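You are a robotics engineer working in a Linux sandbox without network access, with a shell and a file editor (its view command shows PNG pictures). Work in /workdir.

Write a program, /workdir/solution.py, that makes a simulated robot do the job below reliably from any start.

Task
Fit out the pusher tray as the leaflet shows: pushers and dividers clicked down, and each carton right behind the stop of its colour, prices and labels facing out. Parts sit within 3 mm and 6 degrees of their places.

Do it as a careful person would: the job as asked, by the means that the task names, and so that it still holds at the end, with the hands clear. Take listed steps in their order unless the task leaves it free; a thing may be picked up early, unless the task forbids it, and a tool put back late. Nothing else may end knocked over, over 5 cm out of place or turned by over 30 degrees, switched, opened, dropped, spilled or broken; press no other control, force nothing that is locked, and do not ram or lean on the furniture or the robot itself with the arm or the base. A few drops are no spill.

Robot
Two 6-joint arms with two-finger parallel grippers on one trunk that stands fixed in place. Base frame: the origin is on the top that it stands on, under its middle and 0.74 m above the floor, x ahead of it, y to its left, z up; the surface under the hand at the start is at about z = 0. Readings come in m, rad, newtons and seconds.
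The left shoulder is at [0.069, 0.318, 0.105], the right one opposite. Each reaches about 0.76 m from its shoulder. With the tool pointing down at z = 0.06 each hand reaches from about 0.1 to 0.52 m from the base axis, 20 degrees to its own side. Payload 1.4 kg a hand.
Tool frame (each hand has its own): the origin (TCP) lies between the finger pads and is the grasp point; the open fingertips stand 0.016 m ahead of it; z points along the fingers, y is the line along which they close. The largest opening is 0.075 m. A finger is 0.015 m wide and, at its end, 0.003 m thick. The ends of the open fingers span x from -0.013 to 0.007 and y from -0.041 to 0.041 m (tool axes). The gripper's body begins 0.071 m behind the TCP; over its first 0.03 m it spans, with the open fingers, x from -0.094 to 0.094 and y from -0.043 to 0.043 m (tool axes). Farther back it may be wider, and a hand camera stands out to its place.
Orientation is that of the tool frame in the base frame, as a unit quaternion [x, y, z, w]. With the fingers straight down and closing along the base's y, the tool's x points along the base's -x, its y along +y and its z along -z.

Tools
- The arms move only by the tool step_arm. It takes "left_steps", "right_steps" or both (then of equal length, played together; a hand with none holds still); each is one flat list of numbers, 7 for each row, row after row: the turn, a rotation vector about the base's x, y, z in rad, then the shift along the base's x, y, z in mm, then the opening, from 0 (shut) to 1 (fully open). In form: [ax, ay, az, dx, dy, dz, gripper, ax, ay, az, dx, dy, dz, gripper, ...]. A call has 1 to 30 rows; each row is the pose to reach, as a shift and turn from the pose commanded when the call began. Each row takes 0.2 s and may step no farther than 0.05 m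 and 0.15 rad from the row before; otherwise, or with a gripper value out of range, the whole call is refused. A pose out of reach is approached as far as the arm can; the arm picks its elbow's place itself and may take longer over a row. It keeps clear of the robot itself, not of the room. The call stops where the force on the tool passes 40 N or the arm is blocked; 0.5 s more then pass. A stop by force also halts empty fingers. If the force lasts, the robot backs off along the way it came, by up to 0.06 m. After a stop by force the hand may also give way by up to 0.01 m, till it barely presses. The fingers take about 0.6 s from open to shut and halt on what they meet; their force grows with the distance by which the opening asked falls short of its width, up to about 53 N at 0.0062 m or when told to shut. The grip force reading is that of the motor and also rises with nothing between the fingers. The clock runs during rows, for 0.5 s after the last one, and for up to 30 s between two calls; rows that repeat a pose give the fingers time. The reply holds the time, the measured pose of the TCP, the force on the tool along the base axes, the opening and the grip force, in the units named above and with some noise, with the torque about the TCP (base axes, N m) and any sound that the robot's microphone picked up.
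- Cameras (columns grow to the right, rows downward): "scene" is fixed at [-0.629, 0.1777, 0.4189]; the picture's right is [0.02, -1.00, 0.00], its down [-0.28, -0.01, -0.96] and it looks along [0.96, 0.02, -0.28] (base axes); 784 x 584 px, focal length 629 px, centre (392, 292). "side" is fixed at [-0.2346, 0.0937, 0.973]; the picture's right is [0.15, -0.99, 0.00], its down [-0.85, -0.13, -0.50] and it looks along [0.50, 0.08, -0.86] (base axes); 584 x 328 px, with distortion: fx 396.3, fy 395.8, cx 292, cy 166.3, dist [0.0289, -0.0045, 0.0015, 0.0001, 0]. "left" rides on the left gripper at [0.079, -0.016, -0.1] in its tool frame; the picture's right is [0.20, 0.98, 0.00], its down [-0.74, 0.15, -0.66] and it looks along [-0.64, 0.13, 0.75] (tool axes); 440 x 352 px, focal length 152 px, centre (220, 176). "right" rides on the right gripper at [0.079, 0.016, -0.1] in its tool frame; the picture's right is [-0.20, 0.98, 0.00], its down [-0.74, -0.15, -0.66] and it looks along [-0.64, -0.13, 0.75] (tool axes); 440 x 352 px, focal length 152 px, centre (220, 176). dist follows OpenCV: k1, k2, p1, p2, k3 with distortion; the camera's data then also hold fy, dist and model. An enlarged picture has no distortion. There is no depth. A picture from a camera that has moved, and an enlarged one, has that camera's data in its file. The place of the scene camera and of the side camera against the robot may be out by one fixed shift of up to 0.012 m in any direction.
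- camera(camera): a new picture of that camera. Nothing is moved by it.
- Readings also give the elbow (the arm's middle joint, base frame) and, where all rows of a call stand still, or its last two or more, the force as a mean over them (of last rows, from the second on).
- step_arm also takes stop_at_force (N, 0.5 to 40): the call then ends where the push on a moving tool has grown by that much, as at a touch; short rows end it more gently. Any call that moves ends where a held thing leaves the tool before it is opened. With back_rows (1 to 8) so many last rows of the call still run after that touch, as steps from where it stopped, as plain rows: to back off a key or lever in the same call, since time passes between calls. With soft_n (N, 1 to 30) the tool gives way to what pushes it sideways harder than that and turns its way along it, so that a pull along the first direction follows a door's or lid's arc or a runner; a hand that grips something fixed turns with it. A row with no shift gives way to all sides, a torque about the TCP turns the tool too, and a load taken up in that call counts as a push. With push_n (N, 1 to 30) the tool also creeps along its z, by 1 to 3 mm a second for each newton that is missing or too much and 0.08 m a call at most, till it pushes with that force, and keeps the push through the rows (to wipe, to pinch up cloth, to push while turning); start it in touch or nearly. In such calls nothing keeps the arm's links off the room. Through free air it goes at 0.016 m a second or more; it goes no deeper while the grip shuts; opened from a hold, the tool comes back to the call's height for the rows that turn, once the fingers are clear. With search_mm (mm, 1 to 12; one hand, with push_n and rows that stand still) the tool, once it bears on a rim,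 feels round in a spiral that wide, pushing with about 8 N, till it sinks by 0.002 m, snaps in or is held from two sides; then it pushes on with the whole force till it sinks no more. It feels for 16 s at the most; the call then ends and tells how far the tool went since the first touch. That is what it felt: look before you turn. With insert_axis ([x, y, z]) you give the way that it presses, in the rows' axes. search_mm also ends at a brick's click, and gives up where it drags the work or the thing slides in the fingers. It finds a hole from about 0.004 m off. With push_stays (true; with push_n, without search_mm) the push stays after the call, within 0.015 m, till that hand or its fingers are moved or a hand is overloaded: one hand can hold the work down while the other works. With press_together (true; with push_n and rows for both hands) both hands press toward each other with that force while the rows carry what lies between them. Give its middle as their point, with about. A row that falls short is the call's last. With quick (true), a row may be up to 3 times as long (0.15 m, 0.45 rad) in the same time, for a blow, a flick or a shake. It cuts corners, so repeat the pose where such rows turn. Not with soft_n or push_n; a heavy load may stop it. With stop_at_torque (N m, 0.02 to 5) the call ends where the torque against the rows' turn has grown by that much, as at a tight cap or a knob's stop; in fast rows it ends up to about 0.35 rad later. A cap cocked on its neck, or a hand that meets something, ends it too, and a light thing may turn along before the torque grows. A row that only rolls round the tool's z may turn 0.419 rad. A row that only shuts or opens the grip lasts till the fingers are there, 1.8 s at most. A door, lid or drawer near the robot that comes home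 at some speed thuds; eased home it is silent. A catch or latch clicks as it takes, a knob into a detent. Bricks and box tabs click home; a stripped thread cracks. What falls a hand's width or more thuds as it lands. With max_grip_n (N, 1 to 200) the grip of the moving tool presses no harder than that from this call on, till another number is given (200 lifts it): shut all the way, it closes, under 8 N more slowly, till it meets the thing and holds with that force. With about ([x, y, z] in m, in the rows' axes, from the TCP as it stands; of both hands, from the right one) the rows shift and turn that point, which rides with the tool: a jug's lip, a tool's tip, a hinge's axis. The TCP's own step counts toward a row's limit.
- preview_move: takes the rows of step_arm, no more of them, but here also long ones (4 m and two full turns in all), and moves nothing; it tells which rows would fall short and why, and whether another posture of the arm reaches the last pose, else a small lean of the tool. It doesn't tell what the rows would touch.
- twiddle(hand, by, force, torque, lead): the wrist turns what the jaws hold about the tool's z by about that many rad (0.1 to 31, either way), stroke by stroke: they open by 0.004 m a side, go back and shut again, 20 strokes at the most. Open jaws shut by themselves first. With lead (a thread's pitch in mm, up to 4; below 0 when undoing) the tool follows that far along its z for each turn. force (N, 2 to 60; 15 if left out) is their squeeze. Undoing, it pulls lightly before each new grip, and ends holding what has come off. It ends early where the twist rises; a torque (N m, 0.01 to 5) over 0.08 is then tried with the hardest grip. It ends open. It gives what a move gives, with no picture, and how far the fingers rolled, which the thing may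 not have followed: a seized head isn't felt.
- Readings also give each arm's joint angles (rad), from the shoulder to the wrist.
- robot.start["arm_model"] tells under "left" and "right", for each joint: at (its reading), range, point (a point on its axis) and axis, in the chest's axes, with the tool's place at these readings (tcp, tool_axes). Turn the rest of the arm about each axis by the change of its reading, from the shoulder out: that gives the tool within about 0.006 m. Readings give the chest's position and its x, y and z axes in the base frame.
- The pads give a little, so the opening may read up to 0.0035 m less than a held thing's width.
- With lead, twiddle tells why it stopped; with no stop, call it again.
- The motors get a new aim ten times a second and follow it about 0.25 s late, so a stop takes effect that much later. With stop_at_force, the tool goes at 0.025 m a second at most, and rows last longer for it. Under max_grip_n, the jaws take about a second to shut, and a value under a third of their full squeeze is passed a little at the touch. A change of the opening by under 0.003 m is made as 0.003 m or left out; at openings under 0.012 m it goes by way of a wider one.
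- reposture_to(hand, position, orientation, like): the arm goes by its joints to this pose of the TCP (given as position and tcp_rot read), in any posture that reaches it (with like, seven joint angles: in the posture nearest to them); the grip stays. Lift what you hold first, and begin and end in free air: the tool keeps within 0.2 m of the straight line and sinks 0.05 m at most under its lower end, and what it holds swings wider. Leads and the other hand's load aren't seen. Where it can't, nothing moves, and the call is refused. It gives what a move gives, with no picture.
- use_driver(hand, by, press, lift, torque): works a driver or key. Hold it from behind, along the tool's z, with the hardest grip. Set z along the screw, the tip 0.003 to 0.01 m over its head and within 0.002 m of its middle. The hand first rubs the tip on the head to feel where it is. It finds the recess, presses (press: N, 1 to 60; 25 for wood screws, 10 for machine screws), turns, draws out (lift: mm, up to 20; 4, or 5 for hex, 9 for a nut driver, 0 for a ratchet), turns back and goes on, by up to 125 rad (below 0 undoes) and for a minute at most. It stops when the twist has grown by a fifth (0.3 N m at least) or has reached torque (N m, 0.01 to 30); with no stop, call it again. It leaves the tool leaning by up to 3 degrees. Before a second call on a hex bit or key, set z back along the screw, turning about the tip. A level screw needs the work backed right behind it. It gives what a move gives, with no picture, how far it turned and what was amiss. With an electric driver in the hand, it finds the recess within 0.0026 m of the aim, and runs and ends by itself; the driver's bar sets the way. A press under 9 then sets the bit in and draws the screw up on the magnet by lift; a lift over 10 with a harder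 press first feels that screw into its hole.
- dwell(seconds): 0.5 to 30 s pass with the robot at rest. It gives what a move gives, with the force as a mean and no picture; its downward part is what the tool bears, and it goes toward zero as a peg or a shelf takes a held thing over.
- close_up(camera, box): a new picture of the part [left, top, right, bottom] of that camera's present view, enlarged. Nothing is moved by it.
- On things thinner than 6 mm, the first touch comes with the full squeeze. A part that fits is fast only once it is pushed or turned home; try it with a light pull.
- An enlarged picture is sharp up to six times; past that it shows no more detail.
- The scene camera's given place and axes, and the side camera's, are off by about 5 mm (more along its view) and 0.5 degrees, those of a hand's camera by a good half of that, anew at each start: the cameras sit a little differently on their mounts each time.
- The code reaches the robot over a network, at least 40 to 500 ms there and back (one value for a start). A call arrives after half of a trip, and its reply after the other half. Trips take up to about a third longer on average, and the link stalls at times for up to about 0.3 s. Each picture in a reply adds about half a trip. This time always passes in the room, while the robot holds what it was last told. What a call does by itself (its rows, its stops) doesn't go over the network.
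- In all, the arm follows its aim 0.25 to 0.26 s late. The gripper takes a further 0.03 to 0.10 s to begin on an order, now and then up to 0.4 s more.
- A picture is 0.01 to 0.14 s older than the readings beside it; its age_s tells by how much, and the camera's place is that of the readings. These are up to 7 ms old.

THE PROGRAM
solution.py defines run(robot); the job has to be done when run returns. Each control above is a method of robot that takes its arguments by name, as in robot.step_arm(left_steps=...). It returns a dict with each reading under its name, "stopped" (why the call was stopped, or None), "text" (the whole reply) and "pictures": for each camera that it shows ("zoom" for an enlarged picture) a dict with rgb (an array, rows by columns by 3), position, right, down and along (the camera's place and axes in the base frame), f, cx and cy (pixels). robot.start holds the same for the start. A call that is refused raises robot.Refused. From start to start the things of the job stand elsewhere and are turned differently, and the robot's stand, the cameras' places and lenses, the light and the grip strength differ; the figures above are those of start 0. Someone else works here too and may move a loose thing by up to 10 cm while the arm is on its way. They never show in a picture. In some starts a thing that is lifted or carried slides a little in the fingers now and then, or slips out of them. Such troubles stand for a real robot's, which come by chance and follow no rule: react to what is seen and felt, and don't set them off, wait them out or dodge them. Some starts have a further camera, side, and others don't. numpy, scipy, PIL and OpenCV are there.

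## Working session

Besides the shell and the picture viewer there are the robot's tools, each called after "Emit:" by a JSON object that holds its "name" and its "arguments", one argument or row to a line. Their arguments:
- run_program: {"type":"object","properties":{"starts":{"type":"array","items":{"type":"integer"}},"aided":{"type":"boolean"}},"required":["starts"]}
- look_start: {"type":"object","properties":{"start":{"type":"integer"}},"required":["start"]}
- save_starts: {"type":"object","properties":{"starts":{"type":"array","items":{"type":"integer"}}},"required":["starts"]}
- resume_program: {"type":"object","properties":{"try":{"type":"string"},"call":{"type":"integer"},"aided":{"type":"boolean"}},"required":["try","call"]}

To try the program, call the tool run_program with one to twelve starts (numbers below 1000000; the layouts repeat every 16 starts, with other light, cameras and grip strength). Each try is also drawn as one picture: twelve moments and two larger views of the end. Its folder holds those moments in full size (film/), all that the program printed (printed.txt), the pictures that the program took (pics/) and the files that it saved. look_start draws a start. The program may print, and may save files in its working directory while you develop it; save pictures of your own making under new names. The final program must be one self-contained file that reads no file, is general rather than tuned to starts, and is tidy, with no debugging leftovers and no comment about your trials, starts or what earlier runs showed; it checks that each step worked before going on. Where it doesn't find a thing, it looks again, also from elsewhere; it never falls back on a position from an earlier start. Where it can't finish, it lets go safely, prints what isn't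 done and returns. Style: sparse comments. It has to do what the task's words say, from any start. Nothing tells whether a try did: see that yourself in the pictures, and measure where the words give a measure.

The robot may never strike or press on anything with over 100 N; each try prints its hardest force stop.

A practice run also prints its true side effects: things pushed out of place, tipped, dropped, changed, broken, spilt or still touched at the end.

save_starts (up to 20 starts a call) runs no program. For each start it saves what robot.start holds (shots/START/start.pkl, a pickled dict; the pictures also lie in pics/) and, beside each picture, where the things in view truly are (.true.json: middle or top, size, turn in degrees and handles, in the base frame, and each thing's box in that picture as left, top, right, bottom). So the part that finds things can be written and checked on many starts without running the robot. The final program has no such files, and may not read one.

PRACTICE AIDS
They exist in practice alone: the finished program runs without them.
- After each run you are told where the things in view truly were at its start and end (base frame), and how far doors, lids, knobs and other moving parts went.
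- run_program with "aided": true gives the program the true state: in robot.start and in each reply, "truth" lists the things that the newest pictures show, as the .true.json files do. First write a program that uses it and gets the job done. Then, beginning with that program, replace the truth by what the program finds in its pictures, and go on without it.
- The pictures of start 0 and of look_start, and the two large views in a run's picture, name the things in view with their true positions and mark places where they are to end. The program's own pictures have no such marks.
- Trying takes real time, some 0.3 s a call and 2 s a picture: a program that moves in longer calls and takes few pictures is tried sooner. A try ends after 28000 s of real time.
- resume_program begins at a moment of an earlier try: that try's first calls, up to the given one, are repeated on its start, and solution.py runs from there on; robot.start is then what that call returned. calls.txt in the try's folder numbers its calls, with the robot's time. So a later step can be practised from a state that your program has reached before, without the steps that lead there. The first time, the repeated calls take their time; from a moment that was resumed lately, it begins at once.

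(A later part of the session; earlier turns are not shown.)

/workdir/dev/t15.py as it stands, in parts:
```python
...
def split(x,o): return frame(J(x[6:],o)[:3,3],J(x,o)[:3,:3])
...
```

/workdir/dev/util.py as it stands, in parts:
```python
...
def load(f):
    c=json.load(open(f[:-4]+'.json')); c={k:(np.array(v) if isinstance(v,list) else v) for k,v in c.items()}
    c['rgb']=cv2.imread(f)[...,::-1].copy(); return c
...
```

```bash
cd /workdir; cat src/35_adjust.py src/40_space.py; cat dev/lay.py dev/util.py
```

```text
# ---------------------------------------------------------------- calibrating the arms from what they see

TRIM_SPREAD = np.r_[[0.7 * DEG] * 3, [2.5 * DEG] * 3, [1 * DEG] * 4, [2 * MM] * 3, [0.3 * DEG] * 3, [15 * MM] * 3]
CAMERA_NOISE = np.diag(np.r_[[0.8 * MM] * 3, [0.17 * DEG] * 3] ** 2)
SHAPE_NOISE = np.diag(np.r_[[0.4 * MM] * 3, [0.2 * DEG] * 3] ** 2)


def twist(D):
    return np.concatenate([D[..., :3, 3], (D[..., [2, 0, 1], [1, 2, 0]] - D[..., [1, 2, 0], [2, 0, 1]]) / 2], -1)


def adjoint(T):
    A = np.kron(np.eye(2), T[:3, :3])
    A[:3, 3:] = np.cross(T[:3, 3], T[:3, :3].T).T
    return A


def effect(pose_of, trim):
    """How each entry of the trim moves a pose, in that pose's axes."""
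    back = inv(pose_of(trim))
    return np.array([twist(back @ pose_of(trim + d)) for d in 1e-5 * np.eye(len(trim))]).T / 1e-5


def trim_prior(arm):
    """The readings' angles may be far off, but their position is nearly right in front of the arm."""
    J = effect(lambda trim: arm.chain(np.array([0, 0.2, 1.6, 1.3, PI / 2, 0]), trim)[0], 0 * arm.trim)[:3]
    return np.diag(TRIM_SPREAD ** -2) + J.T @ J / (5 * MM) ** 2


class Spot:
    """Where a thing rests, until it is next moved."""

    def __init__(self, T):
        self.T = T


class Sighting:
    """A resting thing's pose as fitted to one shot."""

    def __init__(self, shot, spot, fit):
        self.shot, self.spot = shot, spot
        self.M = inv(shot.C) @ fit.T
        self.A = adjoint(inv(self.M))
        self.weight = np.linalg.inv(np.linalg.inv(0.2 * fit.info + np.eye(6)) + SHAPE_NOISE
                                    + self.A @ CAMERA_NOISE @ self.A.T)


def adjust(arms, sightings, rounds=2):
    """Solves for the arms' trims and the places of the things together."""
    spots = list(dict.fromkeys(s.spot for s in sightings))
    sizes = [len(arm.trim) for arm in arms] + [3] * len(spots)
    column = dict(zip(arms + spots, np.split(np.arange(sum(sizes)), np.cumsum(sizes)[:-1])))
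    prior = block_diag(*map(trim_prior, arms), np.eye(3 * len(spots)))
    for _ in range(rounds):
        H, g = prior.copy(), prior @ np.concatenate([arm.trim for arm in arms] + [np.zeros(3 * len(spots))])
        cameras = {shot: shot.C for shot in dict.fromkeys(s.shot for s in sightings)}
        for s in sightings:
            T = s.spot.T
            r = twist(inv(T) @ cameras[s.shot] @ s.M)
            J = np.c_[s.A @ s.shot.effect, -block_diag(T[:2, :3].T, T[2:3, :3].T)]
            s.misfit = r @ s.weight @ r
            W = s.weight / (1 + s.misfit / 12)
            i = np.r_[column[s.shot.arm], column[s.spot]]
            H[np.ix_(i, i)] += J.T @ W @ J
            g[i] += J.T @ W @ r
        spread = np.linalg.inv(H)
        d = -spread @ g
        for arm in arms:
            arm.trim, arm.doubt = arm.trim + d[column[arm]], spread[np.ix_(column[arm], column[arm])]
        for spot in spots:
            x, y, a = d[column[spot]]
            spot.T = frame(spot.T[:3, 3] + (x, y, 0), rotm((0, 0, a)) @ spot.T[:3, :3])


# ---------------------------------------------------------------- keeping clear

def chain_of_balls(points, radius):
    P = np.vstack([np.linspace(a, b, int(np.linalg.norm(np.subtract(a, b)) / radius) + 2)
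                   for a, b in zip(points, points[1:])])
    return np.c_[P, np.full(len(P), radius)]


def prism(radius, z0, z1):
    return Solid([(radius * np.cos(a), radius * np.sin(a), z) for a in np.arange(8) * PI / 4 for z in (z0, z1)], 0, BLACK)


MAST_FOOT = Shape([prism(56, 0, 42), prism(44, 42, 85)])
MAST = chain_of_balls([(0, 0, 0.09), (-0.26, 0, 0.76)], 0.032)
ARM_FOOT = Shape([prism(42, 0, 70), box(-40, 40, -102, 102, 0, 6, 0, BLACK)])
HAND_BALLS = np.vstack([chain_of_balls([(-0.02, 0, -0.122), (0.075, 0, -0.108)], 0.012),
                        chain_of_balls([(-0.044, 0, -0.11), (-0.044, 0, -0.15)], 0.036)])
FINGER_SKIN = {(s, fine): FINGERS[s].skin(0.005 if fine else 0.013) for s in (-1, 1) for fine in (False, True)}
PALM_SKIN = {fine: PALM.skin(0.011 if fine else 0.022) for fine in (False, True)}


def hand_balls(arm, gap, fine):
    """The gripper as rows of x, y, z and radius in the tool's frame."""
    skin = np.vstack([FINGER_SKIN[s, fine] + (0, s * gap / 2, 0) for s in (-1, 1)])
    return np.vstack([np.c_[skin, np.zeros(len(skin))], np.c_[PALM_SKIN[fine], np.full(len(PALM_SKIN[fine]), 3 * MM)],
                      HAND_BALLS, np.r_[arm.mount[:3, 3] + (0.004, 0, -0.006), 0.021]])


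def link_balls(arm, Q):
    """The arm's links as balls, from the shoulder out."""
    shoulder, elbow, wrist, hand = np.moveaxis(arm.chain(Q)[1], -2, 0)
    axis = np.stack([-np.sin(Q[..., 0]), np.cos(Q[..., 0]), 0 * Q[..., 0]], -1)
    knuckle = elbow + 0.06 * np.cross(unit(wrist - elbow), axis)
    motor = hand + 0.06 * np.cross(unit(hand - wrist), axis)
    balls = [(shoulder, 0.05)] + [(shoulder + t * (elbow - shoulder), 0.04) for t in (0.17, 0.34, 0.51, 0.68, 0.85)]
    balls += [(elbow, 0.055)] + [(knuckle + t * (wrist - knuckle), 0.042) for t in np.linspace(0, 1, 7)]
    balls += [((hand + wrist) / 2, 0.045), (hand, 0.043), (motor, 0.043)]
    return np.stack([np.concatenate([P, 0 * P[..., :1] + r], -1) for P, r in balls], -2)


def carried(T, balls):
    """Balls moved by each of the poses."""
    P = balls[:, :3] @ T[..., :3, :3].swapaxes(-1, -2) + T[..., None, :3, 3]
    return np.concatenate([P, 0 * P[..., :1] + balls[:, 3:]], -1)


class Space:
    """What one arm has to keep clear of: shapes [(pose, shape)], the other arm, the mast and the wall."""

    FAR = 0.03

    def __init__(self, arm, other, shapes, wall=None, other_q=None):
        self.arm, self.wall = arm, wall
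        q = other.q if other_q is None else other_q
        H = other.tool(q)
        self.shapes = shapes + [(np.eye(4), MAST_FOOT), (shift(*other.foot), ARM_FOOT)] + gripper(H, other.gap)
        self.balls = np.vstack([MAST, link_balls(other, q), carried(H, hand_balls(other, 0, False)[-len(HAND_BALLS) - 1:])])
        self.own_foot = [(shift(*arm.foot), ARM_FOOT), (shift(*arm.foot[:2] + arm.trim[16:18]), ARM_FOOT)]

    def room(self, balls, shapes):
        """The least room that each set of balls has."""
        B = balls.reshape(-1, 4)
        P, d = B[:, :3], np.full(len(B), self.FAR)
        low, high = P.min(0) - B[:, 3].max() - self.FAR, P.max(0) + B[:, 3].max() + self.FAR
        for T, shape in shapes:
            corners = place(T, shape.corners)
            a, b = corners.min(0), corners.max(0)
            if (a < high).all() and (b > low).all():
                i = np.flatnonzero(np.maximum(a - P, P - b).max(1) < B[:, 3] + self.FAR)
                if len(i):
                    d[i] = np.minimum(d[i], shape.distance(place(inv(T), P[i])) - B[i, 3])
        near = self.balls[((self.balls[:, :3] + self.balls[:, 3:] > low) & (self.balls[:, :3] - self.balls[:, 3:] < high)).all(1)]
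        if len(near):
            d = np.minimum(d, (cdist(P, near[:, :3]) - near[:, 3]).min(1) - B[:, 3])
        if self.wall is not None:
            d = np.minimum(d, -place(inv(self.wall), P)[:, 1] - B[:, 3])
        return d.reshape(balls.shape[:-1]).min(-1)

    def clearance(self, Q, gap, load=None, fine=False, floor=0.0):
        """The least room at each row of joint angles; the load is (pose in the tool's frame, shape)."""
        hand = hand_balls(self.arm, gap, fine)
        if load:
            skin = place(load[0], load[1].points)
            hand = np.vstack([hand, np.c_[skin, np.zeros(len(skin))]])
        hand, links = carried(self.arm.tool(Q), hand), link_balls(self.arm, Q)
        itself = np.array([(cdist(h[:, :3], k[:6, :3]) - k[:6, 3] - h[:, 3:]).min() for h, k in zip(hand, links)])
        return np.min([self.room(hand, self.shapes + self.own_foot), self.room(links[:, 2:], self.shapes) - 5 * MM,
                       itself, (hand[..., 2] - hand[..., 3]).min(1) - floor], axis=0)

    def route(self, start, goal, gap, load=None):
        """Waypoints from start to goal that keep clear, or None."""
        nodes = np.array([start, goal])
        room = self.clearance(nodes, gap, load)
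        rng = np.random.default_rng(1)
        passes = {}

        def passable(i, j, margin):
            n = int(np.abs((nodes[i] - nodes[j]) * (1, 1, 0.8, 0.6, 0.5, 0.4)).sum() / 0.04) + 3
            Q = np.linspace(nodes[i], nodes[j], n)
            ease = [r - 2 * MM + 0.04 * np.abs(Q - q).sum(1) for r, q in zip(room, (start, goal))]
            need = np.minimum(margin, np.minimum(*ease))
            return all((self.clearance(Q[k::3], gap, load) >= need[k::3]).all() for k in (1, 0, 2))

        for margin, count in ((0.022, 0), (0.022, 40), (0.018, 80), (0.012, 120)):
            t = rng.uniform(-0.3, 1.3, (3 * count, 1)).clip(0, 1)
            Q = start + t * (goal - start) + rng.normal(size=(3 * count, 6)) * rng.uniform(0.05, 0.6, t.shape)
            Q[:, 1] -= rng.uniform(0, 0.6, len(Q))
            Q = Q[slack(Q) > 0.05][:count]
            if count:
                nodes = np.vstack([nodes, Q[self.clearance(Q, gap, load) > margin]])
            cost = cdist(nodes * (1.5, 1, 1, 1, 1, 0.5), nodes * (1.5, 1, 1, 1, 1, 0.5)) + 0.2
            for _ in range(60):
                before = dijkstra(cost, indices=0, return_predecessors=True)[1]
                if before[1] < 0:
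                    break
                path = [1]
                while path[-1]:
                    path.append(before[path[-1]])
                for i, j in zip(path, path[1:]):
                    if (i, j, margin) not in passes:
                        passes[i, j, margin] = passes[j, i, margin] = passable(i, j, margin)
                    if not passes[i, j, margin]:
                        cost[i, j] = cost[j, i] = 0
                        break
                else:
                    return list(nodes[path[-2::-1]])
        return None


import json,glob,numpy as np
def layout(s):
    L=[]
    for g in glob.glob(f'/workdir/shots/{s}/pics/*.true.json'):
        for t in json.load(open(g))['things']:
            if not any(t['name']==u['name'] and np.allclose(t['centre'],u['centre'],atol=.002) for u in L): L.append(t)
    return L
if __name__=='__main__':
  for s in range(16):
    L=layout(s); f=lambda n:' '.join(f"({t['centre'][0]*1e3:.0f},{t['centre'][1]*1e3:.0f},{t['yaw']:.0f}{'L' if t['tilt'] else ''})" for t in L if n in t['name'])
    print(s,'T',f('tray'),'P',f('track'),'D',f('divider'),'S',f('blue lane'),'C',f('hot'),f('stew'),f('fish'))
import json,pickle,glob,time,sys
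np.set_printoptions(linewidth=200,suppress=True,precision=2)
def load(f):
    c=json.load(open(f[:-4]+'.json')); c={k:(np.array(v) if isinstance(v,list) else v) for k,v in c.items()}
    c['rgb']=cv2.imread(f)[...,::-1].copy(); return c
def cam_T(c):
    R = np.array([c['right'], c['down'], c['along']], float).T
    return frame(c['position'], Rotation.from_matrix(R).as_matrix())
def draw(pic,edges=(),k=1,T=None):
    im = cv2.resize(pic.rgb.clip(0,255).astype('u1'), None, fx=k, fy=k, interpolation=cv2.INTER_CUBIC)
    for e in edges:
        if e.pic is not pic: continue
        for u, d, w, s in zip(e.found-e.miss[:,None]*e.normal, e.miss, e.clear, e.scale):
            cv2.circle(im, tuple(np.round((u * k - .5) * 8).astype(int)), 8, (0, 255, 0) if abs(d) < np.hypot(.8,.00035*s) and w > 0 else (255, 0, 0), -1, cv2.LINE_AA, 3)
    return im
def sheet(ims,out,cols=2):
    h=max(i.shape[0] for i in ims); w=max(i.shape[1] for i in ims); S=np.zeros((h*((len(ims)+cols-1)//cols),w*cols,3),'u1')
    for n,i in enumerate(ims): S[n//cols*h:n//cols*h+i.shape[0],n%cols*w:n%cols*w+i.shape[1]]=i
    cv2.imwrite(out,S[...,::-1])
def fit_dims(items, make, P, free, reaches):
    # items: dict(views=[(pic,C,others)], T, prior)
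    P=dict(P); nf=len(free)
    for reach in np.array(reaches)*MM:
        sh=make(P); shs=[make({**P,n:P[n]+.02}) for n in free]
        N=nf+6*len(items); H=np.zeros((N,N)); H[:nf,:nf]=np.eye(nf)*1; g=np.zeros(N); rr=[]
        for ii,it in enumerate(items):
            idx=np.r_[:nf,nf+6*ii:nf+6*ii+6]; T=it['T']; H[np.ix_(idx[nf:],idx[nf:])]+=5*it['prior'][1]; g[idx[nf:]]+=5*it['prior'][1]@offset(T,it['prior'][0])
            it['edges']=[e for e in (Edges(pic,C,T,sh,o) for pic,C,o in it['views']) if len(e.P)]
            for e in it['edges']:
                e.search(T,reach); M=inv(e.C)@T; eye=inv(M)[:3,3]; X=place(M,e.P); n=e.normal; r=e.miss
                G=np.c_[n,-(n*X[:,:2]).sum(1)/X[:,2]]*(e.pic.f/X[:,2:])@M[:3,:3]
                Jp=np.array([((edge_points(s.edges[e.k],e.t,eye)[0]-e.P)*G).sum(1)/.02 if s.edges.shape==sh.edges.shape else 0*r for s in shs]).T
                Jp[np.abs(Jp)>e.scale[:,None]*MM*5]=0
                J=np.c_[Jp,G,np.cross(e.P,G)]
                sd=np.maximum(np.hypot(.4,.00015*e.scale),.4*reach*e.scale); w=e.trust*e.clear/sd**2/(1+(r/sd)**2)
                H[np.ix_(idx,idx)]+=(J*w[:,None]).T@J; g[idx]+=J.T@(w*r); rr+=list((r/e.scale/MM)[e.clear>.2])
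        d=np.linalg.solve(H,g)*1.3
        for i,n in enumerate(free): P[n]+=d[i]
        for ii,it in enumerate(items): it['T']=it['T']@nudge(d[nf+6*ii:nf+6*ii+6])
    sd=np.sqrt(np.diag(np.linalg.inv(H)))
    print('med',np.median(np.abs(rr)).round(3),' '.join(f'{n}={P[n]:.2f}({sd[i]:.2f})' for i,n in enumerate(free)))
    return P
```

```bash
cd /workdir; cat dev/x0.py dev/x1.py; python3 dev/lay.py; cat shots/0/pics/*scene*.true.json | head -c 3500
```

```text
import pickle,time
np.set_printoptions(linewidth=200,suppress=True,precision=1)
LOG=open('log.txt','a')
def log(*a): print(*a,file=LOG,flush=True)
U=np.array([1e3]*3+[1/DEG]*3)
DOWN=frame(R=np.array([[0,-1,0],[-1,0,0],[0,0,-1.]]))
def tpose(t):
    T=flat(*t['centre'][:2],t['yaw']*DEG,t['foot_top_z'][0])
    return T@shift(y=.004) if 'tray' in t['name'] else T
def shape_of(n):
    for k,s in(('tray',TRAY),('track',PUSHER),('divider',DIVIDER),('red lane',STOPS['red']),('green lane',STOPS['green']),('blue lane',STOPS['blue']),('hot',CARTONS['red']),('stew',CARTONS['green']),('fish',CARTONS['blue'])):
        if k in n: return s
class X:
    def __init__(s,robot,side):
        s.r=robot; s.a=Arm(robot,side); s.S=[]; s.things=[]; s.held=None; s.n=0
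        for t in robot.start.get('truth',[]):
            if shape_of(t['name']): sp=Spot(tpose(t)); sp.shape=shape_of(t['name']); sp.name=t['name']; s.things.append(sp)
        s.tray=next((t for t in s.things if t.shape is TRAY),None)
    def near(s,shape,x,y): return min((t for t in s.things if t.shape is shape),key=lambda t:np.hypot(*(t.T[:2,3]-(x,y))))
    def shoot(s,zooms=()):
        a=s.a; o=s.r.camera(camera=a.side); d=o['pictures'][a.side]; s.truth=o.get('truth',[]); s.q=backward(a.base,camera_pose(d)@inv(a.mount)); s.C=a.camera(s.q)
        s.pics=[Picture(d)]
        for P,k in zooms:
            u,v=s.pics[0].pixel(place(inv(s.C),P)); w,h=440/k,352/k; l=int(np.clip(u-w/2,0,440-w)); t=int(np.clip(v-h/2,0,352-h))
            s.pics.append(Picture(s.r.close_up(camera=a.side,box=[l,t,int(l+w),int(t+h)])['pictures']['zoom'],s.pics[0].table))
    def views(s,but):
        H=s.a.tool(s.q); o=gripper(H,s.a.gap)+[(t.T if t is not s.held else H@s.G,t.shape) for t in s.things if t is not but]
        return [(p,s.C,o) for p in s.pics]
    def find(s,t,rng,step,pr=(.02,.01,.05,.05)):
        V=s.views(t); best=None
        for w in itertools.product(np.arange(-rng,rng+.01,step)*DEG,repeat=2):
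            T=s.C@turn(*w)@inv(s.C)@t.T; F=Fit(V[:1],t.shape,T,belief(T,*pr),np.array([3,2,1.3,.8,.5,.3])*step*1.2,10)
            if best is None or F.score>best.score: best=F
        F=Fit(V,t.shape,best.T,belief(best.T if pr[1]>.005 else t.T,*pr),[2,1.5,1,.7]); log('find',t.name,round(F.score,2),round(F.seen),offset(t.T,F.T)*U); return F
    def note(s,t,F):
        s.S.append(Sighting(s.a,s.q,t,s.C,F)); adjust([s.a],s.S); s.C=s.a.camera(s.q)
    def show(s,fits,name):
        ims=[]
        for p in s.pics:
            im=cv2.resize(p.rgb.clip(0,255).astype('u1'),None,fx=1.5,fy=1.5,interpolation=cv2.INTER_CUBIC)
            for F in fits:
                for e in F.edges:
                    if e.pic is p:
                        for u,d,w,sc in zip(e.found-e.miss[:,None]*e.normal,e.miss,e.clear,e.scale): cv2.circle(im,tuple(np.round((u*1.5-.5)*8).astype(int)),8,(0,255,0) if abs(d)<np.hypot(.8,.00035*sc) and w>0 else (255,0,0),-1,cv2.LINE_AA,3)
            ims.append(cv2.resize(im,(660,528)))
        cv2.imwrite(name+'.png',np.hstack(ims)[...,::-1])
    def go(s,T,**k):
        q=s.a.joints(T)
        if slack(q)<0: log('LIMIT',q)
        ok=s.a.move([q],**k)
        if not ok: log('STOP',s.a.reply['text'][:300])
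    def aimcam(s,P,dist,az,el,roll):
        v=np.array([np.cos(el)*np.cos(az),np.cos(el)*np.sin(az),-np.sin(el)]); x=unit(np.cross(v,UP))*-1
        C=frame(P-dist*v,np.c_[x,np.cross(v,x),v])@turn(z=roll)@turn(x=-.35); return C@inv(s.a.mount)
    def calibrate(s):
        a=s.a; rng=np.random.default_rng(0); Q=[]; T0=s.tray.T
        while len(Q)<300:
            T=s.aimcam(s.tray.T[:3,3],rng.uniform(.22,.33),rng.uniform(-3.14,3.14),rng.uniform(.9,1.5),rng.uniform(-.5,.5)); q=backward(a.base,T)
            if slack(q)>.08 and T[2,3]>.16 and np.hypot(*(T[:2,3]-a.base[:2]))>.15 and abs(q[4]-1.57)<.7 and T[2,2]<-.6: Q.append(q)
        Q=np.array(Q); ch=[Q[np.abs(Q-a.q).sum(1).argmin()]]
        for i in range(5): ch.append(Q[np.min([np.abs((Q-c)*[2,1,1,1,1.5,.7]).sum(1) for c in ch],0).argmax()])
        for i,q in enumerate(ch):
            a.move([(q+a.q)/2+[0,-.1,-.05,0,0,0],q,q,q]); s.shoot([(s.tray.T[:3,3],2)]); F=s.find(s.tray,6 if i<3 else 2,2)
            if F.score>.4: s.note(s.tray,F)
        log('trim',a.trim[:10]/DEG,a.trim[10:]*U)
        for t in s.things:
            if t is not s.tray: t.T=s.tray.T@inv(T0)@t.T
    def settle(s,T,**k):
        for i in range(3):
            s.a.settle(T,**k); e=offset(T,s.a.tool())*U
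            if np.abs(e[:3]).max()<1 and np.abs(e[3:]).max()<.3: break
        log(' settled',i,e)
    def grab(s,t,G,opening,**k):
        a=s.a; s.go(shift(z=.11)@t.T@G,opening=opening); s.go(shift(z=.075)@t.T@G); a.move([a.joints(shift(z=.075)@t.T@G)]*2); s.shoot([(t.T[:3,3],2)]); F=s.find(t,2,2,(.02,.0015,.008,.05)); s.show([F],'seen%d'%s.n); s.note(t,F)
        T=s.C@s.S[-1].M; s.settle(shift(z=.03)@T@G)
        a.send(a.shaken(np.linspace(a.joints(shift(z=.03)@T@G),a.joints(T@G),20),1,.9)+[a.joints(T@G)]*2); log(' down',offset(T@G,a.tool())*U)
        a.send([a.joints(T@G)]*4,opening=0,**k); log(' shut',a.gap,a.reply[a.side+'_grasp_force'],offset(T@G,a.tool())*U)
        s.held=t; s.G=inv(a.tool())@T; s.go(shift(z=.02)@T@G); s.go(shift(z=.09)@T@G); a.move([a.joints(shift(z=.09)@T@G)]*2); s.shoot(); F=s.heldfit([4,3,2,1.5,1,.7]); s.show([F],'held%d'%s.n); log(' G vs plan',offset(inv(G),s.G)*U); s.n+=1
    def heldfit(s,reaches=(2,1.5,1,.7,.5)):
        H=s.a.tool(s.q); T=H@s.G; F=Fit(s.views(s.held),s.held.shape,T,belief(T,.002,.002,.02,.01),reaches); log(' held',round(F.score,2),round(F.seen),offset(T,F.T)*U,'sd',np.sqrt(np.diag(np.linalg.inv(.2*F.info+np.eye(6))))*U); s.G=inv(H)@F.T; return F
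    def measure(s,seat,name,reach=(3,2,1.5,1,.7,.5)):
        t=s.tray; s.shoot([(place(t.T@seat,[0,-.085,.005]),3),(place(t.T@seat,[0,.085,.005]),3)] if s.held.shape in(PUSHER,DIVIDER) else [(place(t.T@seat,[0,0,.015]),3)])
        F1=s.heldfit(); F=Fit(s.views(t),TRAY,t.T,belief(t.T,.004,.003,.01,.01),reach); s.show([F,F1],name); s.trayT=F.T
        log(' tray',round(F.score,2),round(F.seen),offset(t.T,F.T)*U,'PART-SEAT',offset(F.T@seat,F1.T)*U); return F.T@seat
    def said(s,tag):
        a=s.a; t=a.reply['text']; log(tag,'F',a.force,'gap',a.gap,'stop',a.reply['stopped'],'|',' '.join(l for l in t.split('\n') if not l.startswith(('left','right','chest','clock')))[:300])
    def truthof(s,*names):
        o=s.r.camera(camera='side'); T=[t for t in o['truth'] if 'tray' in t['name']]
        for t in o['truth']:
            if T and t is not T[0] and any(k in t['name'] for k in s.watch) and np.hypot(*(np.array(t['centre'])-T[0]['centre'])[:2])<.125: log('  TRUE',t['name'],(place(inv(tpose(T[0])),t['centre'])*1e3),t.get('yaw',0)-T[0]['yaw'],t.get('tilt'))

    def save(s,name):
        r=s.r; s.r=s.a.robot=None; pickle.dump(dump(s),open('/workdir/dev/'+name+'.pkl','wb')); s.r=s.a.robot=r; log('SAVED',name,'clock',s.a.reply['clock'])
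def dump(s):
    return dict(side=s.a.side,arm={k:v for k,v in vars(s.a).items() if k!='robot'},things=[(t.name,t.T) for t in s.things],held=s.held and s.things.index(s.held),G=getattr(s,'G',None),n=s.n,S=[(v.q,s.things.index(v.spot),v.M,v.weight,v.effect) for v in s.S if v.spot is s.tray])
def restore(robot,name):
    d=pickle.load(open('/workdir/dev/'+name+'.pkl','rb')); s=X.__new__(X); s.r=robot; s.a=Arm.__new__(Arm); vars(s.a).update(d['arm']); s.a.robot=robot; s.things=[]; s.S=[]
    for n,T in d['things']: sp=Spot(T); sp.shape=shape_of(n); sp.name=n; s.things.append(sp)
    s.tray=next(t for t in s.things if t.shape is TRAY); s.held=d['held'] and s.things[d['held']]; s.G=d['G']; s.n=d['n']
    for q,i,M,w,e in d['S']: v=Sighting.__new__(Sighting); v.arm,v.q,v.spot,v.M,v.weight,v.effect=s.a,q,s.things[i],M,w,e; s.S.append(v)
    return s
def grip(y,z,tilt): return shift(0,y,z)@turn(x=tilt*DEG)@DOWN
def slide(x,T0,T1,n,v=1.0,**k):
    a=x.a; q0,q1=a.joints(T0),a.joints(T1); return a.send(a.shaken(np.linspace(q0,q1,n),v,v)+[q1]*2,**k)
def insert(x,seat,hover,tag,err=(0,0,0),deep=(-.004,-.012,-.02)):
    a=x.a; S=x.tray.T@seat; E=flat(err[0]*MM,err[1]*MM,err[2]*DEG)
    x.go(shift(z=.07)@S@inv(x.G)); x.go(shift(z=hover+.015)@S@inv(x.G))
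    for i in range(2):
        x.settle(S@E@shift(z=hover)@inv(x.G)); S=x.measure(seat,tag+'%d'%i)
    x.settle(S@E@shift(z=hover)@inv(x.G)); x.truthof(); z0=hover
    for z in deep:
        slide(x,S@E@shift(z=z0)@inv(x.G),S@E@shift(z=z)@inv(x.G),int(4+abs(z-z0)*1000)); z0=z; x.said('press %g'%z); log('   ',offset(S,a.tool()@x.G)*U); x.truthof()
    return S
def letgo(x,S,opening):
    a=x.a; T=S@inv(x.G); x.go(T); x.said('relaxed'); a.send([a.joints(T)]*4,opening=opening); x.held.T=S; x.held=None; slide(x,T,shift(z=.03)@T,10); x.go(shift(z=.08)@T); x.truthof()
def run(robot):
    x=restore(robot,'s13p1'); a=x.a; x.watch=['divider']; walls,lanes=lane_places()
    d=x.near(DIVIDER,.352,.452); G=grip(0,.042,0); x.go(shift(z=.11)@d.T@G); x.grab(d,G,.03); x.save('s13d')
    S=insert(x,shift(walls[3]*MM,0,FLOOR*MM),.016,'d',deep=(-.004,-.012,-.02,-.03,-.04)); letgo(x,S,.02); x.save('s13d1'); x.watch=['blue lane']
    d=x.near(STOPS['blue'],.352,.452); G=shift(z=.042)@turn(z=PI/2)@DOWN; x.go(shift(z=.11)@d.T@G); x.grab(d,G,.03); x.save('s13s')
    S=insert(x,shift(lanes[2]*MM,-.0907,FLOOR*MM),.02,'s',deep=(-.004,-.012,-.02,-.03)); letgo(x,S,.02); x.save('s13s1')
0 T (368,171,-138) P (256,-171,-144) (275,-59,-128) (299,27,43) D (548,233,-145) (579,287,-131) (586,341,-137) (661,371,-149) S (406,471,-116) C (167,55,-142) (187,228,-158) (65,117,-157)
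1 T (293,296,-96) P (480,287,156) (358,105,-102) (513,-63,-175) D (409,444,-91) (424,507,-81) (487,562,-85) (508,613,-84) S (251,593,-95) C (156,-62,-83) (189,134,-72) (107,142,-149)
2 T (421,230,-138) P (358,65,-133) (313,-18,-124) (230,-147,-133) D (585,279,-141) (624,318,-134) (610,391,-139) (665,473,-170) S (407,480,-136) C (222,106,-142) (224,242,-46) (133,176,-118)
3 T (383,105,-132) P (516,18,120) (143,-71,-137) (293,-263,-115) D (544,163,-135) (560,210,43L) (656,190,-136) (661,313,-146) S (458,405,-155) C (79,-127,-107) (187,146,-110) (89,106,-164)
4 T (443,204,-138) P (412,4,-134) (347,-35,-135) (257,-85,-132) D (631,231,-129) (664,271,-132) (662,339,-141) (699,398,-117) S (413,449,-150) C (95,86,-107) (288,98,-25) (156,182,-166)
5 T (242,254,-97) P (388,82,-78) (359,15,-90) (207,-130,145) D (370,400,-90) (368,445,-88) (378,492,-87) (479,541,-89) S (195,521,-74) C (222,25,-60) (83,163,-20) (111,9,-94)
6 T (387,143,-130) P (511,28,127) (184,-56,-164) (274,18,-143) D (554,207,-148) (621,249,-136) (630,291,-134) (693,359,-110) S (487,423,-115) C (105,51,-167) (215,220,-116) (144,120,-148)
7 T (342,104,-93) P (441,-56,-83) (427,-143,-80) (360,-262,-50) D (363,258,-89) (390,312,-91) (479,358,-84) (409,436,-77) S (198,366,-104) C (239,-256,-114) (158,14,-125) (227,-147,7)
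8 T (273,305,-90) P (359,146,-85) (305,86,-89) (499,-50,66) D (352,451,-90) (360,507,-93) (349,546,-92) (441,618,-82) S (157,567,-59) C (123,-55,-116) (208,146,14) (129,75,-160)
9 T (395,185,-141) P (343,2,-122) (335,-98,-138) (256,-196,8) D (588,208,-136) (615,233,-135) (647,277,-131L) (722,311,-124) S (430,449,-139) C (144,-127,-126) (237,119,-45) (205,20,175)
10 T (240,121,-137) P (136,-18,50) (-167,-114,-110) (312,-18,140) D (359,196,-135) (449,211,-134) (474,233,-135) (545,305,-150) S (396,377,-125) C (-111,-14,-123) (29,140,117) (10,-121,-138)
11 T (391,171,-133) P (301,44,-135) (262,-27,-148) (142,-143,-59) D (511,285,-132) (567,281,-135) (591,326,-142) (658,404,-126) S (442,466,-133) C (37,105,-160) (165,63,66) (111,153,-109)
12 T (410,135,-131) P (238,211,-40) (350,-84,-159) (306,-215,56) D (562,214,-136L) (615,233,-135) (621,299,-146) (662,415,-141) S (450,460,-158) C (209,-43,-150) (243,45,0) (111,84,-140)
13 T (276,300,-95) P (338,139,-84) (363,70,-96) (434,-101,144) D (367,452,-97) (365,506,-88) (325,546,-88) (355,615,-76) S (155,574,-106) C (93,24,-101) (152,123,-16) (191,45,-82)
14 T (444,207,-139) P (376,48,54) (344,-40,-127) (231,-187,-95) D (618,239,-132) (642,279,-136) (619,367,-133) (767,327,-104) S (446,435,-130) C (60,76,-131) (282,143,-117) (233,30,-123)
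15 T (226,307,-93) P (362,123,-93) (333,64,-88) (342,-94,-151) D (302,451,-96) (307,510,-97) (309,564,-92) (295,654,-69) S (164,590,-91) C (136,23,-62) (183,140,-87) (74,133,-113)
{"time_s": 0.0, "things": [{"name": "shelf tray", "centre": [0.368, 0.171, 0.013], "size": [0.212, 0.192, 0.026], "yaw": -138.0, "tilt": 0, "foot_top_z": [0.0, 0.026], "box": [329, 323, 475, 395]}, {"name": "red lane stop", "centre": [0.373, 0.401, 0.034], "size": [0.044, 0.004, 0.044], "yaw": -116.0, "tilt": 0, "foot_top_z": [0.012, 0.056]}, {"name": "hot spice carton", "centre": [0.167, 0.055, 0.048], "size": [0.044, 0.03, 0.096], "yaw": -142.0, "tilt": 0, "foot_top_z": [0.0, 0.096], "box": [473, 347, 512, 425]}, {"name": "green lane stop", "centre": [0.44, 0.542, 0.034], "size": [0.052, 0.004, 0.044], "yaw": -116.0, "tilt": 0, "foot_top_z": [0.012, 0.056], "box": [197, 313, 221, 334]}, {"name": "stew spice carton", "centre": [0.187, 0.228, 0.048], "size": [0.052, 0.03, 0.096], "yaw": -158.0, "tilt": 0, "foot_top_z": [0.0, 0.096], "box": [354, 339, 385, 417]}, {"name": "blue lane stop", "centre": [0.406, 0.471, 0.034], "size": [0.06, 0.004, 0.044], "yaw": -116.0, "tilt": 0, "foot_top_z": [0.012, 0.056], "box": [228, 319, 245, 339]}, {"name": "fish spice carton", "centre": [0.065, 0.117, 0.048], "size": [0.06, 0.03, 0.096], "yaw": -157.0, "tilt": 0, "foot_top_z": [0.0, 0.096], "box": [430, 373, 475, 467]}, {"name": "pusher track", "centre": [0.256, -0.171, 0.017], "size": [0.028, 0.174, 0.034], "yaw": -144.0, "tilt": 0, "foot_top_z": [0.0, 0.034], "box": [589, 361, 669, 408]}, {"name": "pusher track", "centre": [0.275, -0.059, 0.017], "size": [0.028, 0.174, 0.034], "yaw": -128.0, "tilt": 0, "foot_top_z": [0.0, 0.034], "box": [523, 375, 552, 405]}, {"name": "pusher track", "centre": [0.299, 0.027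, 0.017], "size": [0.028, 0.174, 0.034], "yaw": 43.0, "tilt": 0, "foot_top_z": [0.0, 0.034], "box": [461, 359, 535, 390]}, {"name": "shelf divider", "centre": [0.548, 0.233, 0.026], "size": [0.014, 0.174, 0.052], "yaw": -145.0, "tilt": 0, "foot_top_z": [0.0, 0.052], "box": [340, 296, 415, 334]}, {"name": "shelf divider", "centre": [0.579, 0.287, 0.026], "size": [0.014, 0.174, 0.052], "yaw": -131.0, "tilt": 0, "foot_top_z": [0.0, 0.052], "box": [320, 290, 383, 331]}, {"name": "shelf divider", "centre": [0.586, 0.341, 0.026], "size": [0.014, 0.174, 0.052], "yaw": -137.0, "tilt": 0, "foot_top_z": [0.0, 0.052], "box": [293, 289, 361, 326]}, {"name": "shelf divider", "centre": [0.661, 0.371, 0.026], "size": [0.014, 0.174, 0.052], "yaw": -149.0, "tilt": 0, "foot_top_z": [0.0, 0.052], "box": [287, 281, 355, 304]}, {"name": "pusher paddle", "centre": [0.28, -0.204, 0.033], "moves": "slides", "axis": [-0.59, 0.81, 0.0], "now": 0.0002, "shut_open": [0.0, 0.114], "box": [635, 341, 661, 384]}, {"name": "pusher paddle", "centre": [0.308, -0.084, 0.033], "moves": "slides", "axis": [-0.79, 0.61, 0.0], "now": 0.0002, "shut_open": [0.0, 0.114], "box": [555, 335, 560, 358]}]}
```

View /workdir/start0/pics/000_scene.png

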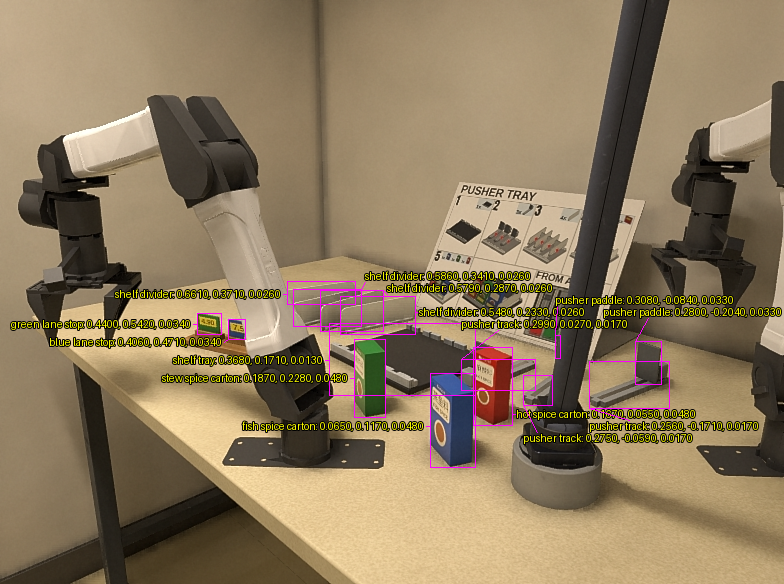

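View /workdir/start0/pics/000_side.png

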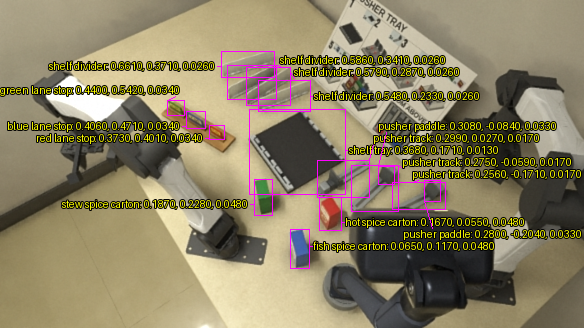

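```bash
cd /workdir; ls runs/005_start7/pics | head -80 | tr '\n' ' '; ls runs/008_start13 runs/010_start13 runs/013_start13; ls v; cat dev/t15.py; python3 - <<'E'
import pickle
d=pickle.load(open('shots/3/start.pkl','rb'))
print(d.keys()); print({k:list(v.keys()) for k,v in d['pictures'].items()}); print(d['text'][:1500])
E
for s in 0 1 2 3 4 5 6 7 8 9 10 11 12 13 14 15; do echo -n "$s:"; ls shots/$s/pics | grep -c side.png | tr '\n' ' '; done
```

```text
000_left.json 000_left.png 000_right.json 000_right.png 000_scene.json 000_scene.png 000_side.json 000_side.png 003_left.json 003_left.png 004_zoom.json 004_zoom.png 007_left.json 007_left.png 008_zoom.json 008_zoom.png 010_left.json 010_left.png 011_zoom.json 011_zoom.png 014_left.json 014_left.png 015_zoom.json 015_zoom.png 017_left.json 017_left.png 018_zoom.json 018_zoom.png 020_left.json 020_left.png 021_zoom.json 021_zoom.png 024_left.json 024_left.png 025_zoom.json 025_zoom.png 029_left.json 029_left.png 030_zoom.json 030_zoom.png 033_left.json 033_left.png 034_zoom.json 034_zoom.png 036_left.json 036_left.png 037_zoom.json 037_zoom.png 040_left.json 040_left.png 041_zoom.json 041_zoom.png 043_left.json 043_left.png 044_zoom.json 044_zoom.png 047_left.json 047_left.png 048_zoom.json 048_zoom.png 050_left.json 050_left.png 051_zoom.json 051_zoom.png 053_left.json 053_left.png 054_zoom.json 054_zoom.png 057_left.json 057_left.png 058_zoom.json 058_zoom.png 060_left.json 060_left.png 061_zoom.json 061_zoom.png 063_left.json 063_left.png 064_zoom.json 064_zoom.png runs/008_start13:
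calls.txt
film
film.png
held0.png
log.txt
m0.png
m1.png
m2.png
pics
printed.txt
seen0.png
solution.py

runs/010_start13:
calls.txt
film
film.png
held0.png
log.txt
m0.png
m1.png
m2.png
m3.png
m4.png
pics
printed.txt
seen0.png
solution.py

runs/013_start13:
calls.txt
d0.png
d1.png
film
film.png
held1.png
held2.png
log.txt
pics
printed.txt
s0.png
s1.png
seen1.png
seen2.png
solution.py
a.png
b.png
c.png
d.png
e.png
scenes0.png
scenes1.png
scenes2.png
scenes3.png
exec(open('src/00_head.py').read()+open('dev/base0.py').read()+open('dev/kin0.py').read())
from scipy.optimize import least_squares
np.set_printoptions(linewidth=200,suppress=True,precision=1)
O=pickle.load(open('dev/cal7b.pkl','rb'))
def J(x,o): return frame(*fk(o['side'],o['q']+x[:6]))@inv(frame(*fk(o['side'],o['q'])))@o['Tr']
def base(x,o): return shift(*x[6:9]*.2)@J(x,o)
def basetilt(x,o): return shift(*x[6:9]*.2)@turn(x[9],x[10],0)@J(x,o)
def split(x,o): return frame(J(x[6:],o)[:3,3],J(x,o)[:3,:3])
def radial(x,o): return shift(*Rz(o['q'][0])@x[6:9]*.2)@J(x,o)
def wristsh(x,o): return shift(*Rz(o['q'][0])@Ry(o['q'][1:4].sum())@x[6:9]*.2)@J(x,o)
def fore(x,o): return shift(*Rz(o['q'][0])@Ry(o['q'][1:3].sum())@x[6:9]*.2)@J(x,o)
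def scale(x,o):
    T=J(x,o); return shift(*x[6:9]*.2)@frame(T[:3,3]+x[9]*(T[:3,3]-[.06,.3 if o['side']=='left' else -.3,0]),T[:3,:3])
def harm(x,o): return J(x[:6]+x[6:12]*(o['q']-[0,0,1.6,1.2,1.57,0]),o)
for side in('left','right'):
  Os=[o for o in O if o['side']==side and o['score']>.45]
  for m,n in((J,6),(base,9),(basetilt,11),(split,12),(radial,9),(wristsh,9),(fore,9),(scale,10),(harm,12)):
    def res(x,full=True):
        r=[offset(m(x[6:],o)@inv(o['Tr'])@o['C0']@nudge(x[:6]),o['C'])/([.001]*3+[.2*DEG]*3) for o in Os]
        return np.r_[np.ravel(r),x[:6]/([.003]*3+[.3*DEG]*3),x[6:]/.1] if full else np.array(r)
    s=least_squares(res,np.zeros(6+n)); r=res(s.x,False)
    print(side[0],len(Os),m.__name__,'rms %.2f %.2f'%(np.sqrt((r[:,:3]**2).mean()),.2*np.sqrt((r[:,3:]**2).mean())),s.x[:3]*1e3,s.x[6:]/DEG)
dict_keys(['stopped', 'text', 'clock', 'left_position', 'left_tcp_rot', 'left_contact_force', 'left_wrist_torque', 'left_finger_gap', 'left_grasp_force', 'left_joint angles', 'left_elbow', 'right_position', 'right_tcp_rot', 'right_contact_force', 'right_wrist_torque', 'right_finger_gap', 'right_grasp_force', 'right_joint angles', 'right_elbow', 'chest position', 'chest axes', 'pictures', 'arm_model'])
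{'scene': ['position', 'right', 'down', 'along', 'f', 'cx', 'cy', 'age_s', 'rgb'], 'right': ['position', 'right', 'down', 'along', 'f', 'cx', 'cy', 'age_s', 'rgb'], 'left': ['position', 'right', 'down', 'along', 'f', 'cx', 'cy', 'age_s', 'rgb'], 'side': ['position', 'right', 'down', 'along', 'f', 'cx', 'cy', 'fy', 'dist', 'model', 'age_s', 'rgb']}
clock: 0.0
left_position: [0.3984, 0.2925, 0.118]
left_tcp_rot: [-0.004, 1.0, -0.008, -0.001]
left_contact_force: [0.7, 0.0, -0.7]
left_wrist_torque: [-0.05, 0.0, 0.03]
left_finger_gap: 0.0751
left_grasp_force: 0.1
left_joint angles: [0.012, 0.435, 0.0, 1.323, 1.388, 1.555, 0.017]
left_elbow: [0.191, 0.2981, 0.3449]
right_position: [0.3077, -0.2929, 0.1251]
right_tcp_rot: [0.002, 1.0, 0.01, 0.001]
right_contact_force: [0.5, -1.1, 0.6]
right_wrist_torque: [0.03, -0.02, -0.02]
right_finger_gap: 0.0751
right_grasp_force: 0.0
right_joint angles: [0.012, 0.072, 0.0, 1.751, 1.318, 1.552, 0.017]
right_elbow: [0.0991, -0.2991, 0.368]
chest position: [-0.0001, 0.0, 0.105]
chest axes: [[1.0, 0.0, 0.0], [0.0, 1.0, 0.0], [0.0, 0.0, 1.0]]
0:1 1:1 2:1 3:1 4:1 5:1 6:1 7:1 8:1 9:1 10:1 11:1 12:1 13:1 14:1 15:1 
```

View /workdir/v/scenes2.png

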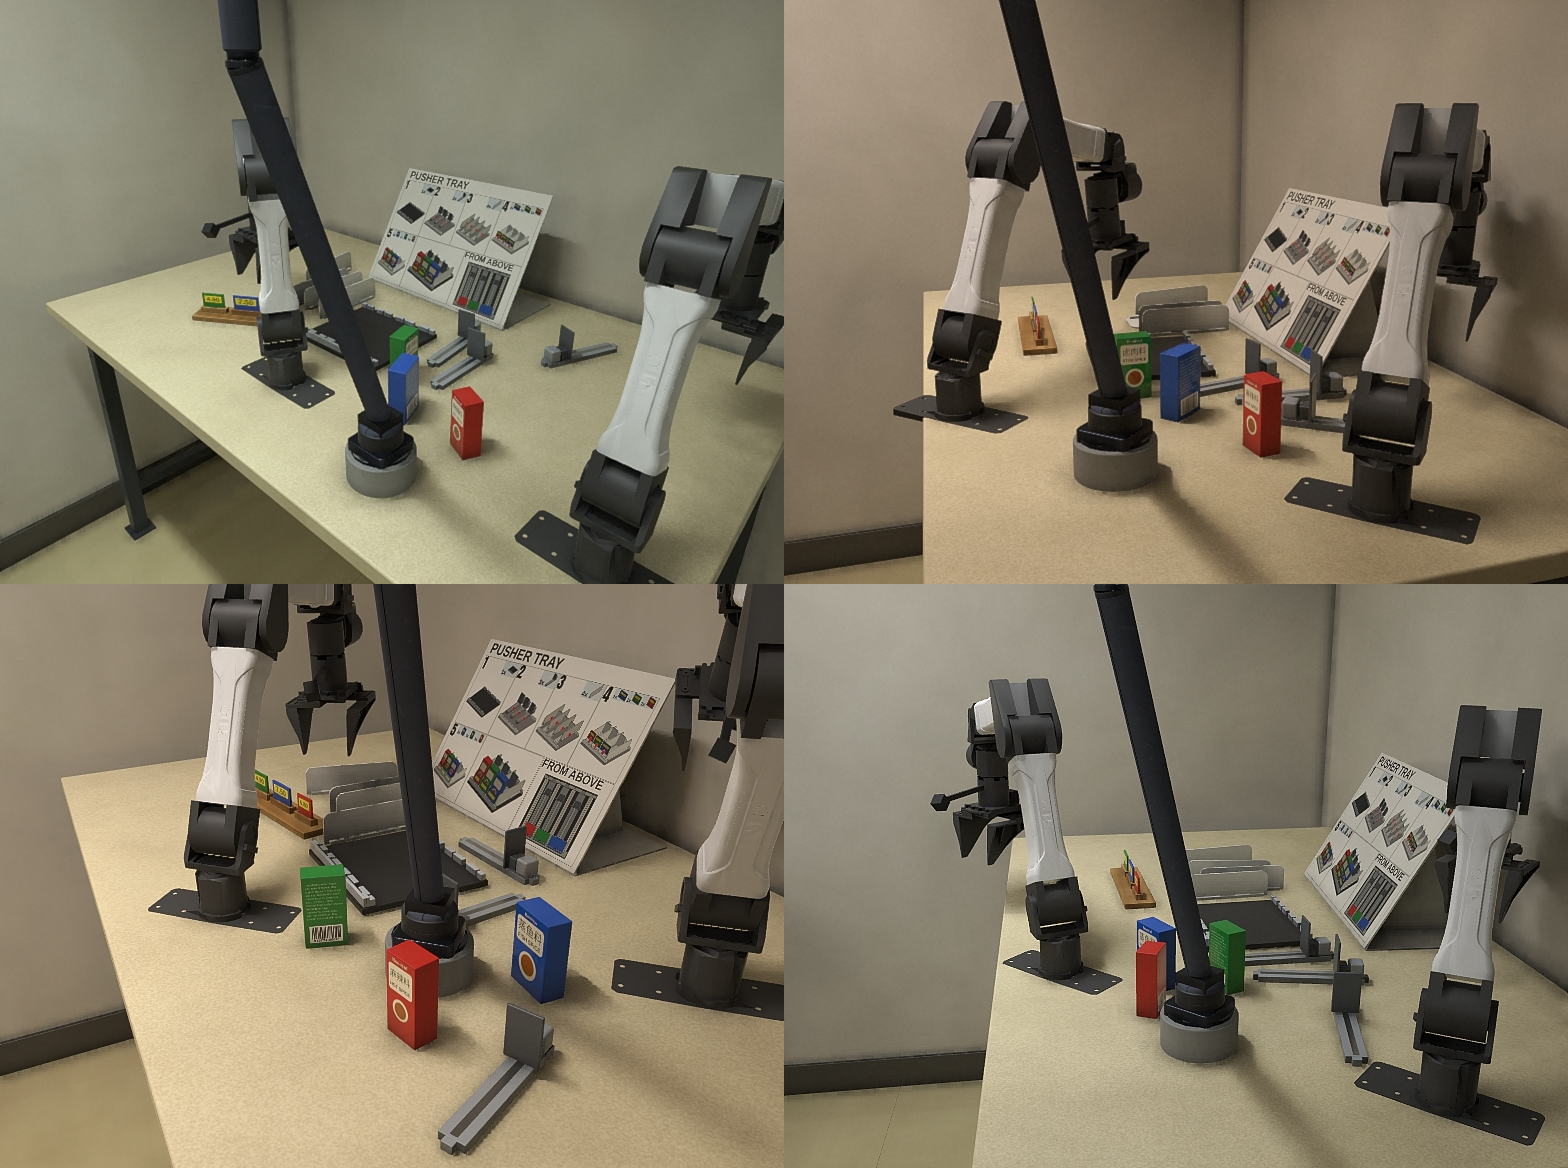

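```bash
cd /workdir; cat > dev/m.py <<'E'
import sys,cv2,numpy as np
out,cols=sys.argv[1],int(sys.argv[2]); ims=[cv2.imread(f) for f in sys.argv[3:]]
h=max(i.shape[0] for i in ims); w=max(i.shape[1] for i in ims); S=np.zeros((h*((len(ims)+cols-1)//cols),w*cols,3),'u1')
for n,(i,f) in enumerate(zip(ims,sys.argv[3:])):
    cv2.putText(i,f.split('/')[-1][:-4],(3,14),0,.5,(255,0,255),1,cv2.LINE_AA); S[n//cols*h:n//cols*h+i.shape[0],n%cols*w:n%cols*w+i.shape[1]]=i
cv2.imwrite(out,S)
E
python3 dev/m.py v/a.png 3 runs/005_start7/pics/{000_left,003_left,004_zoom,014_left,015_zoom,033_left}.png
```

```text
(no output)
```

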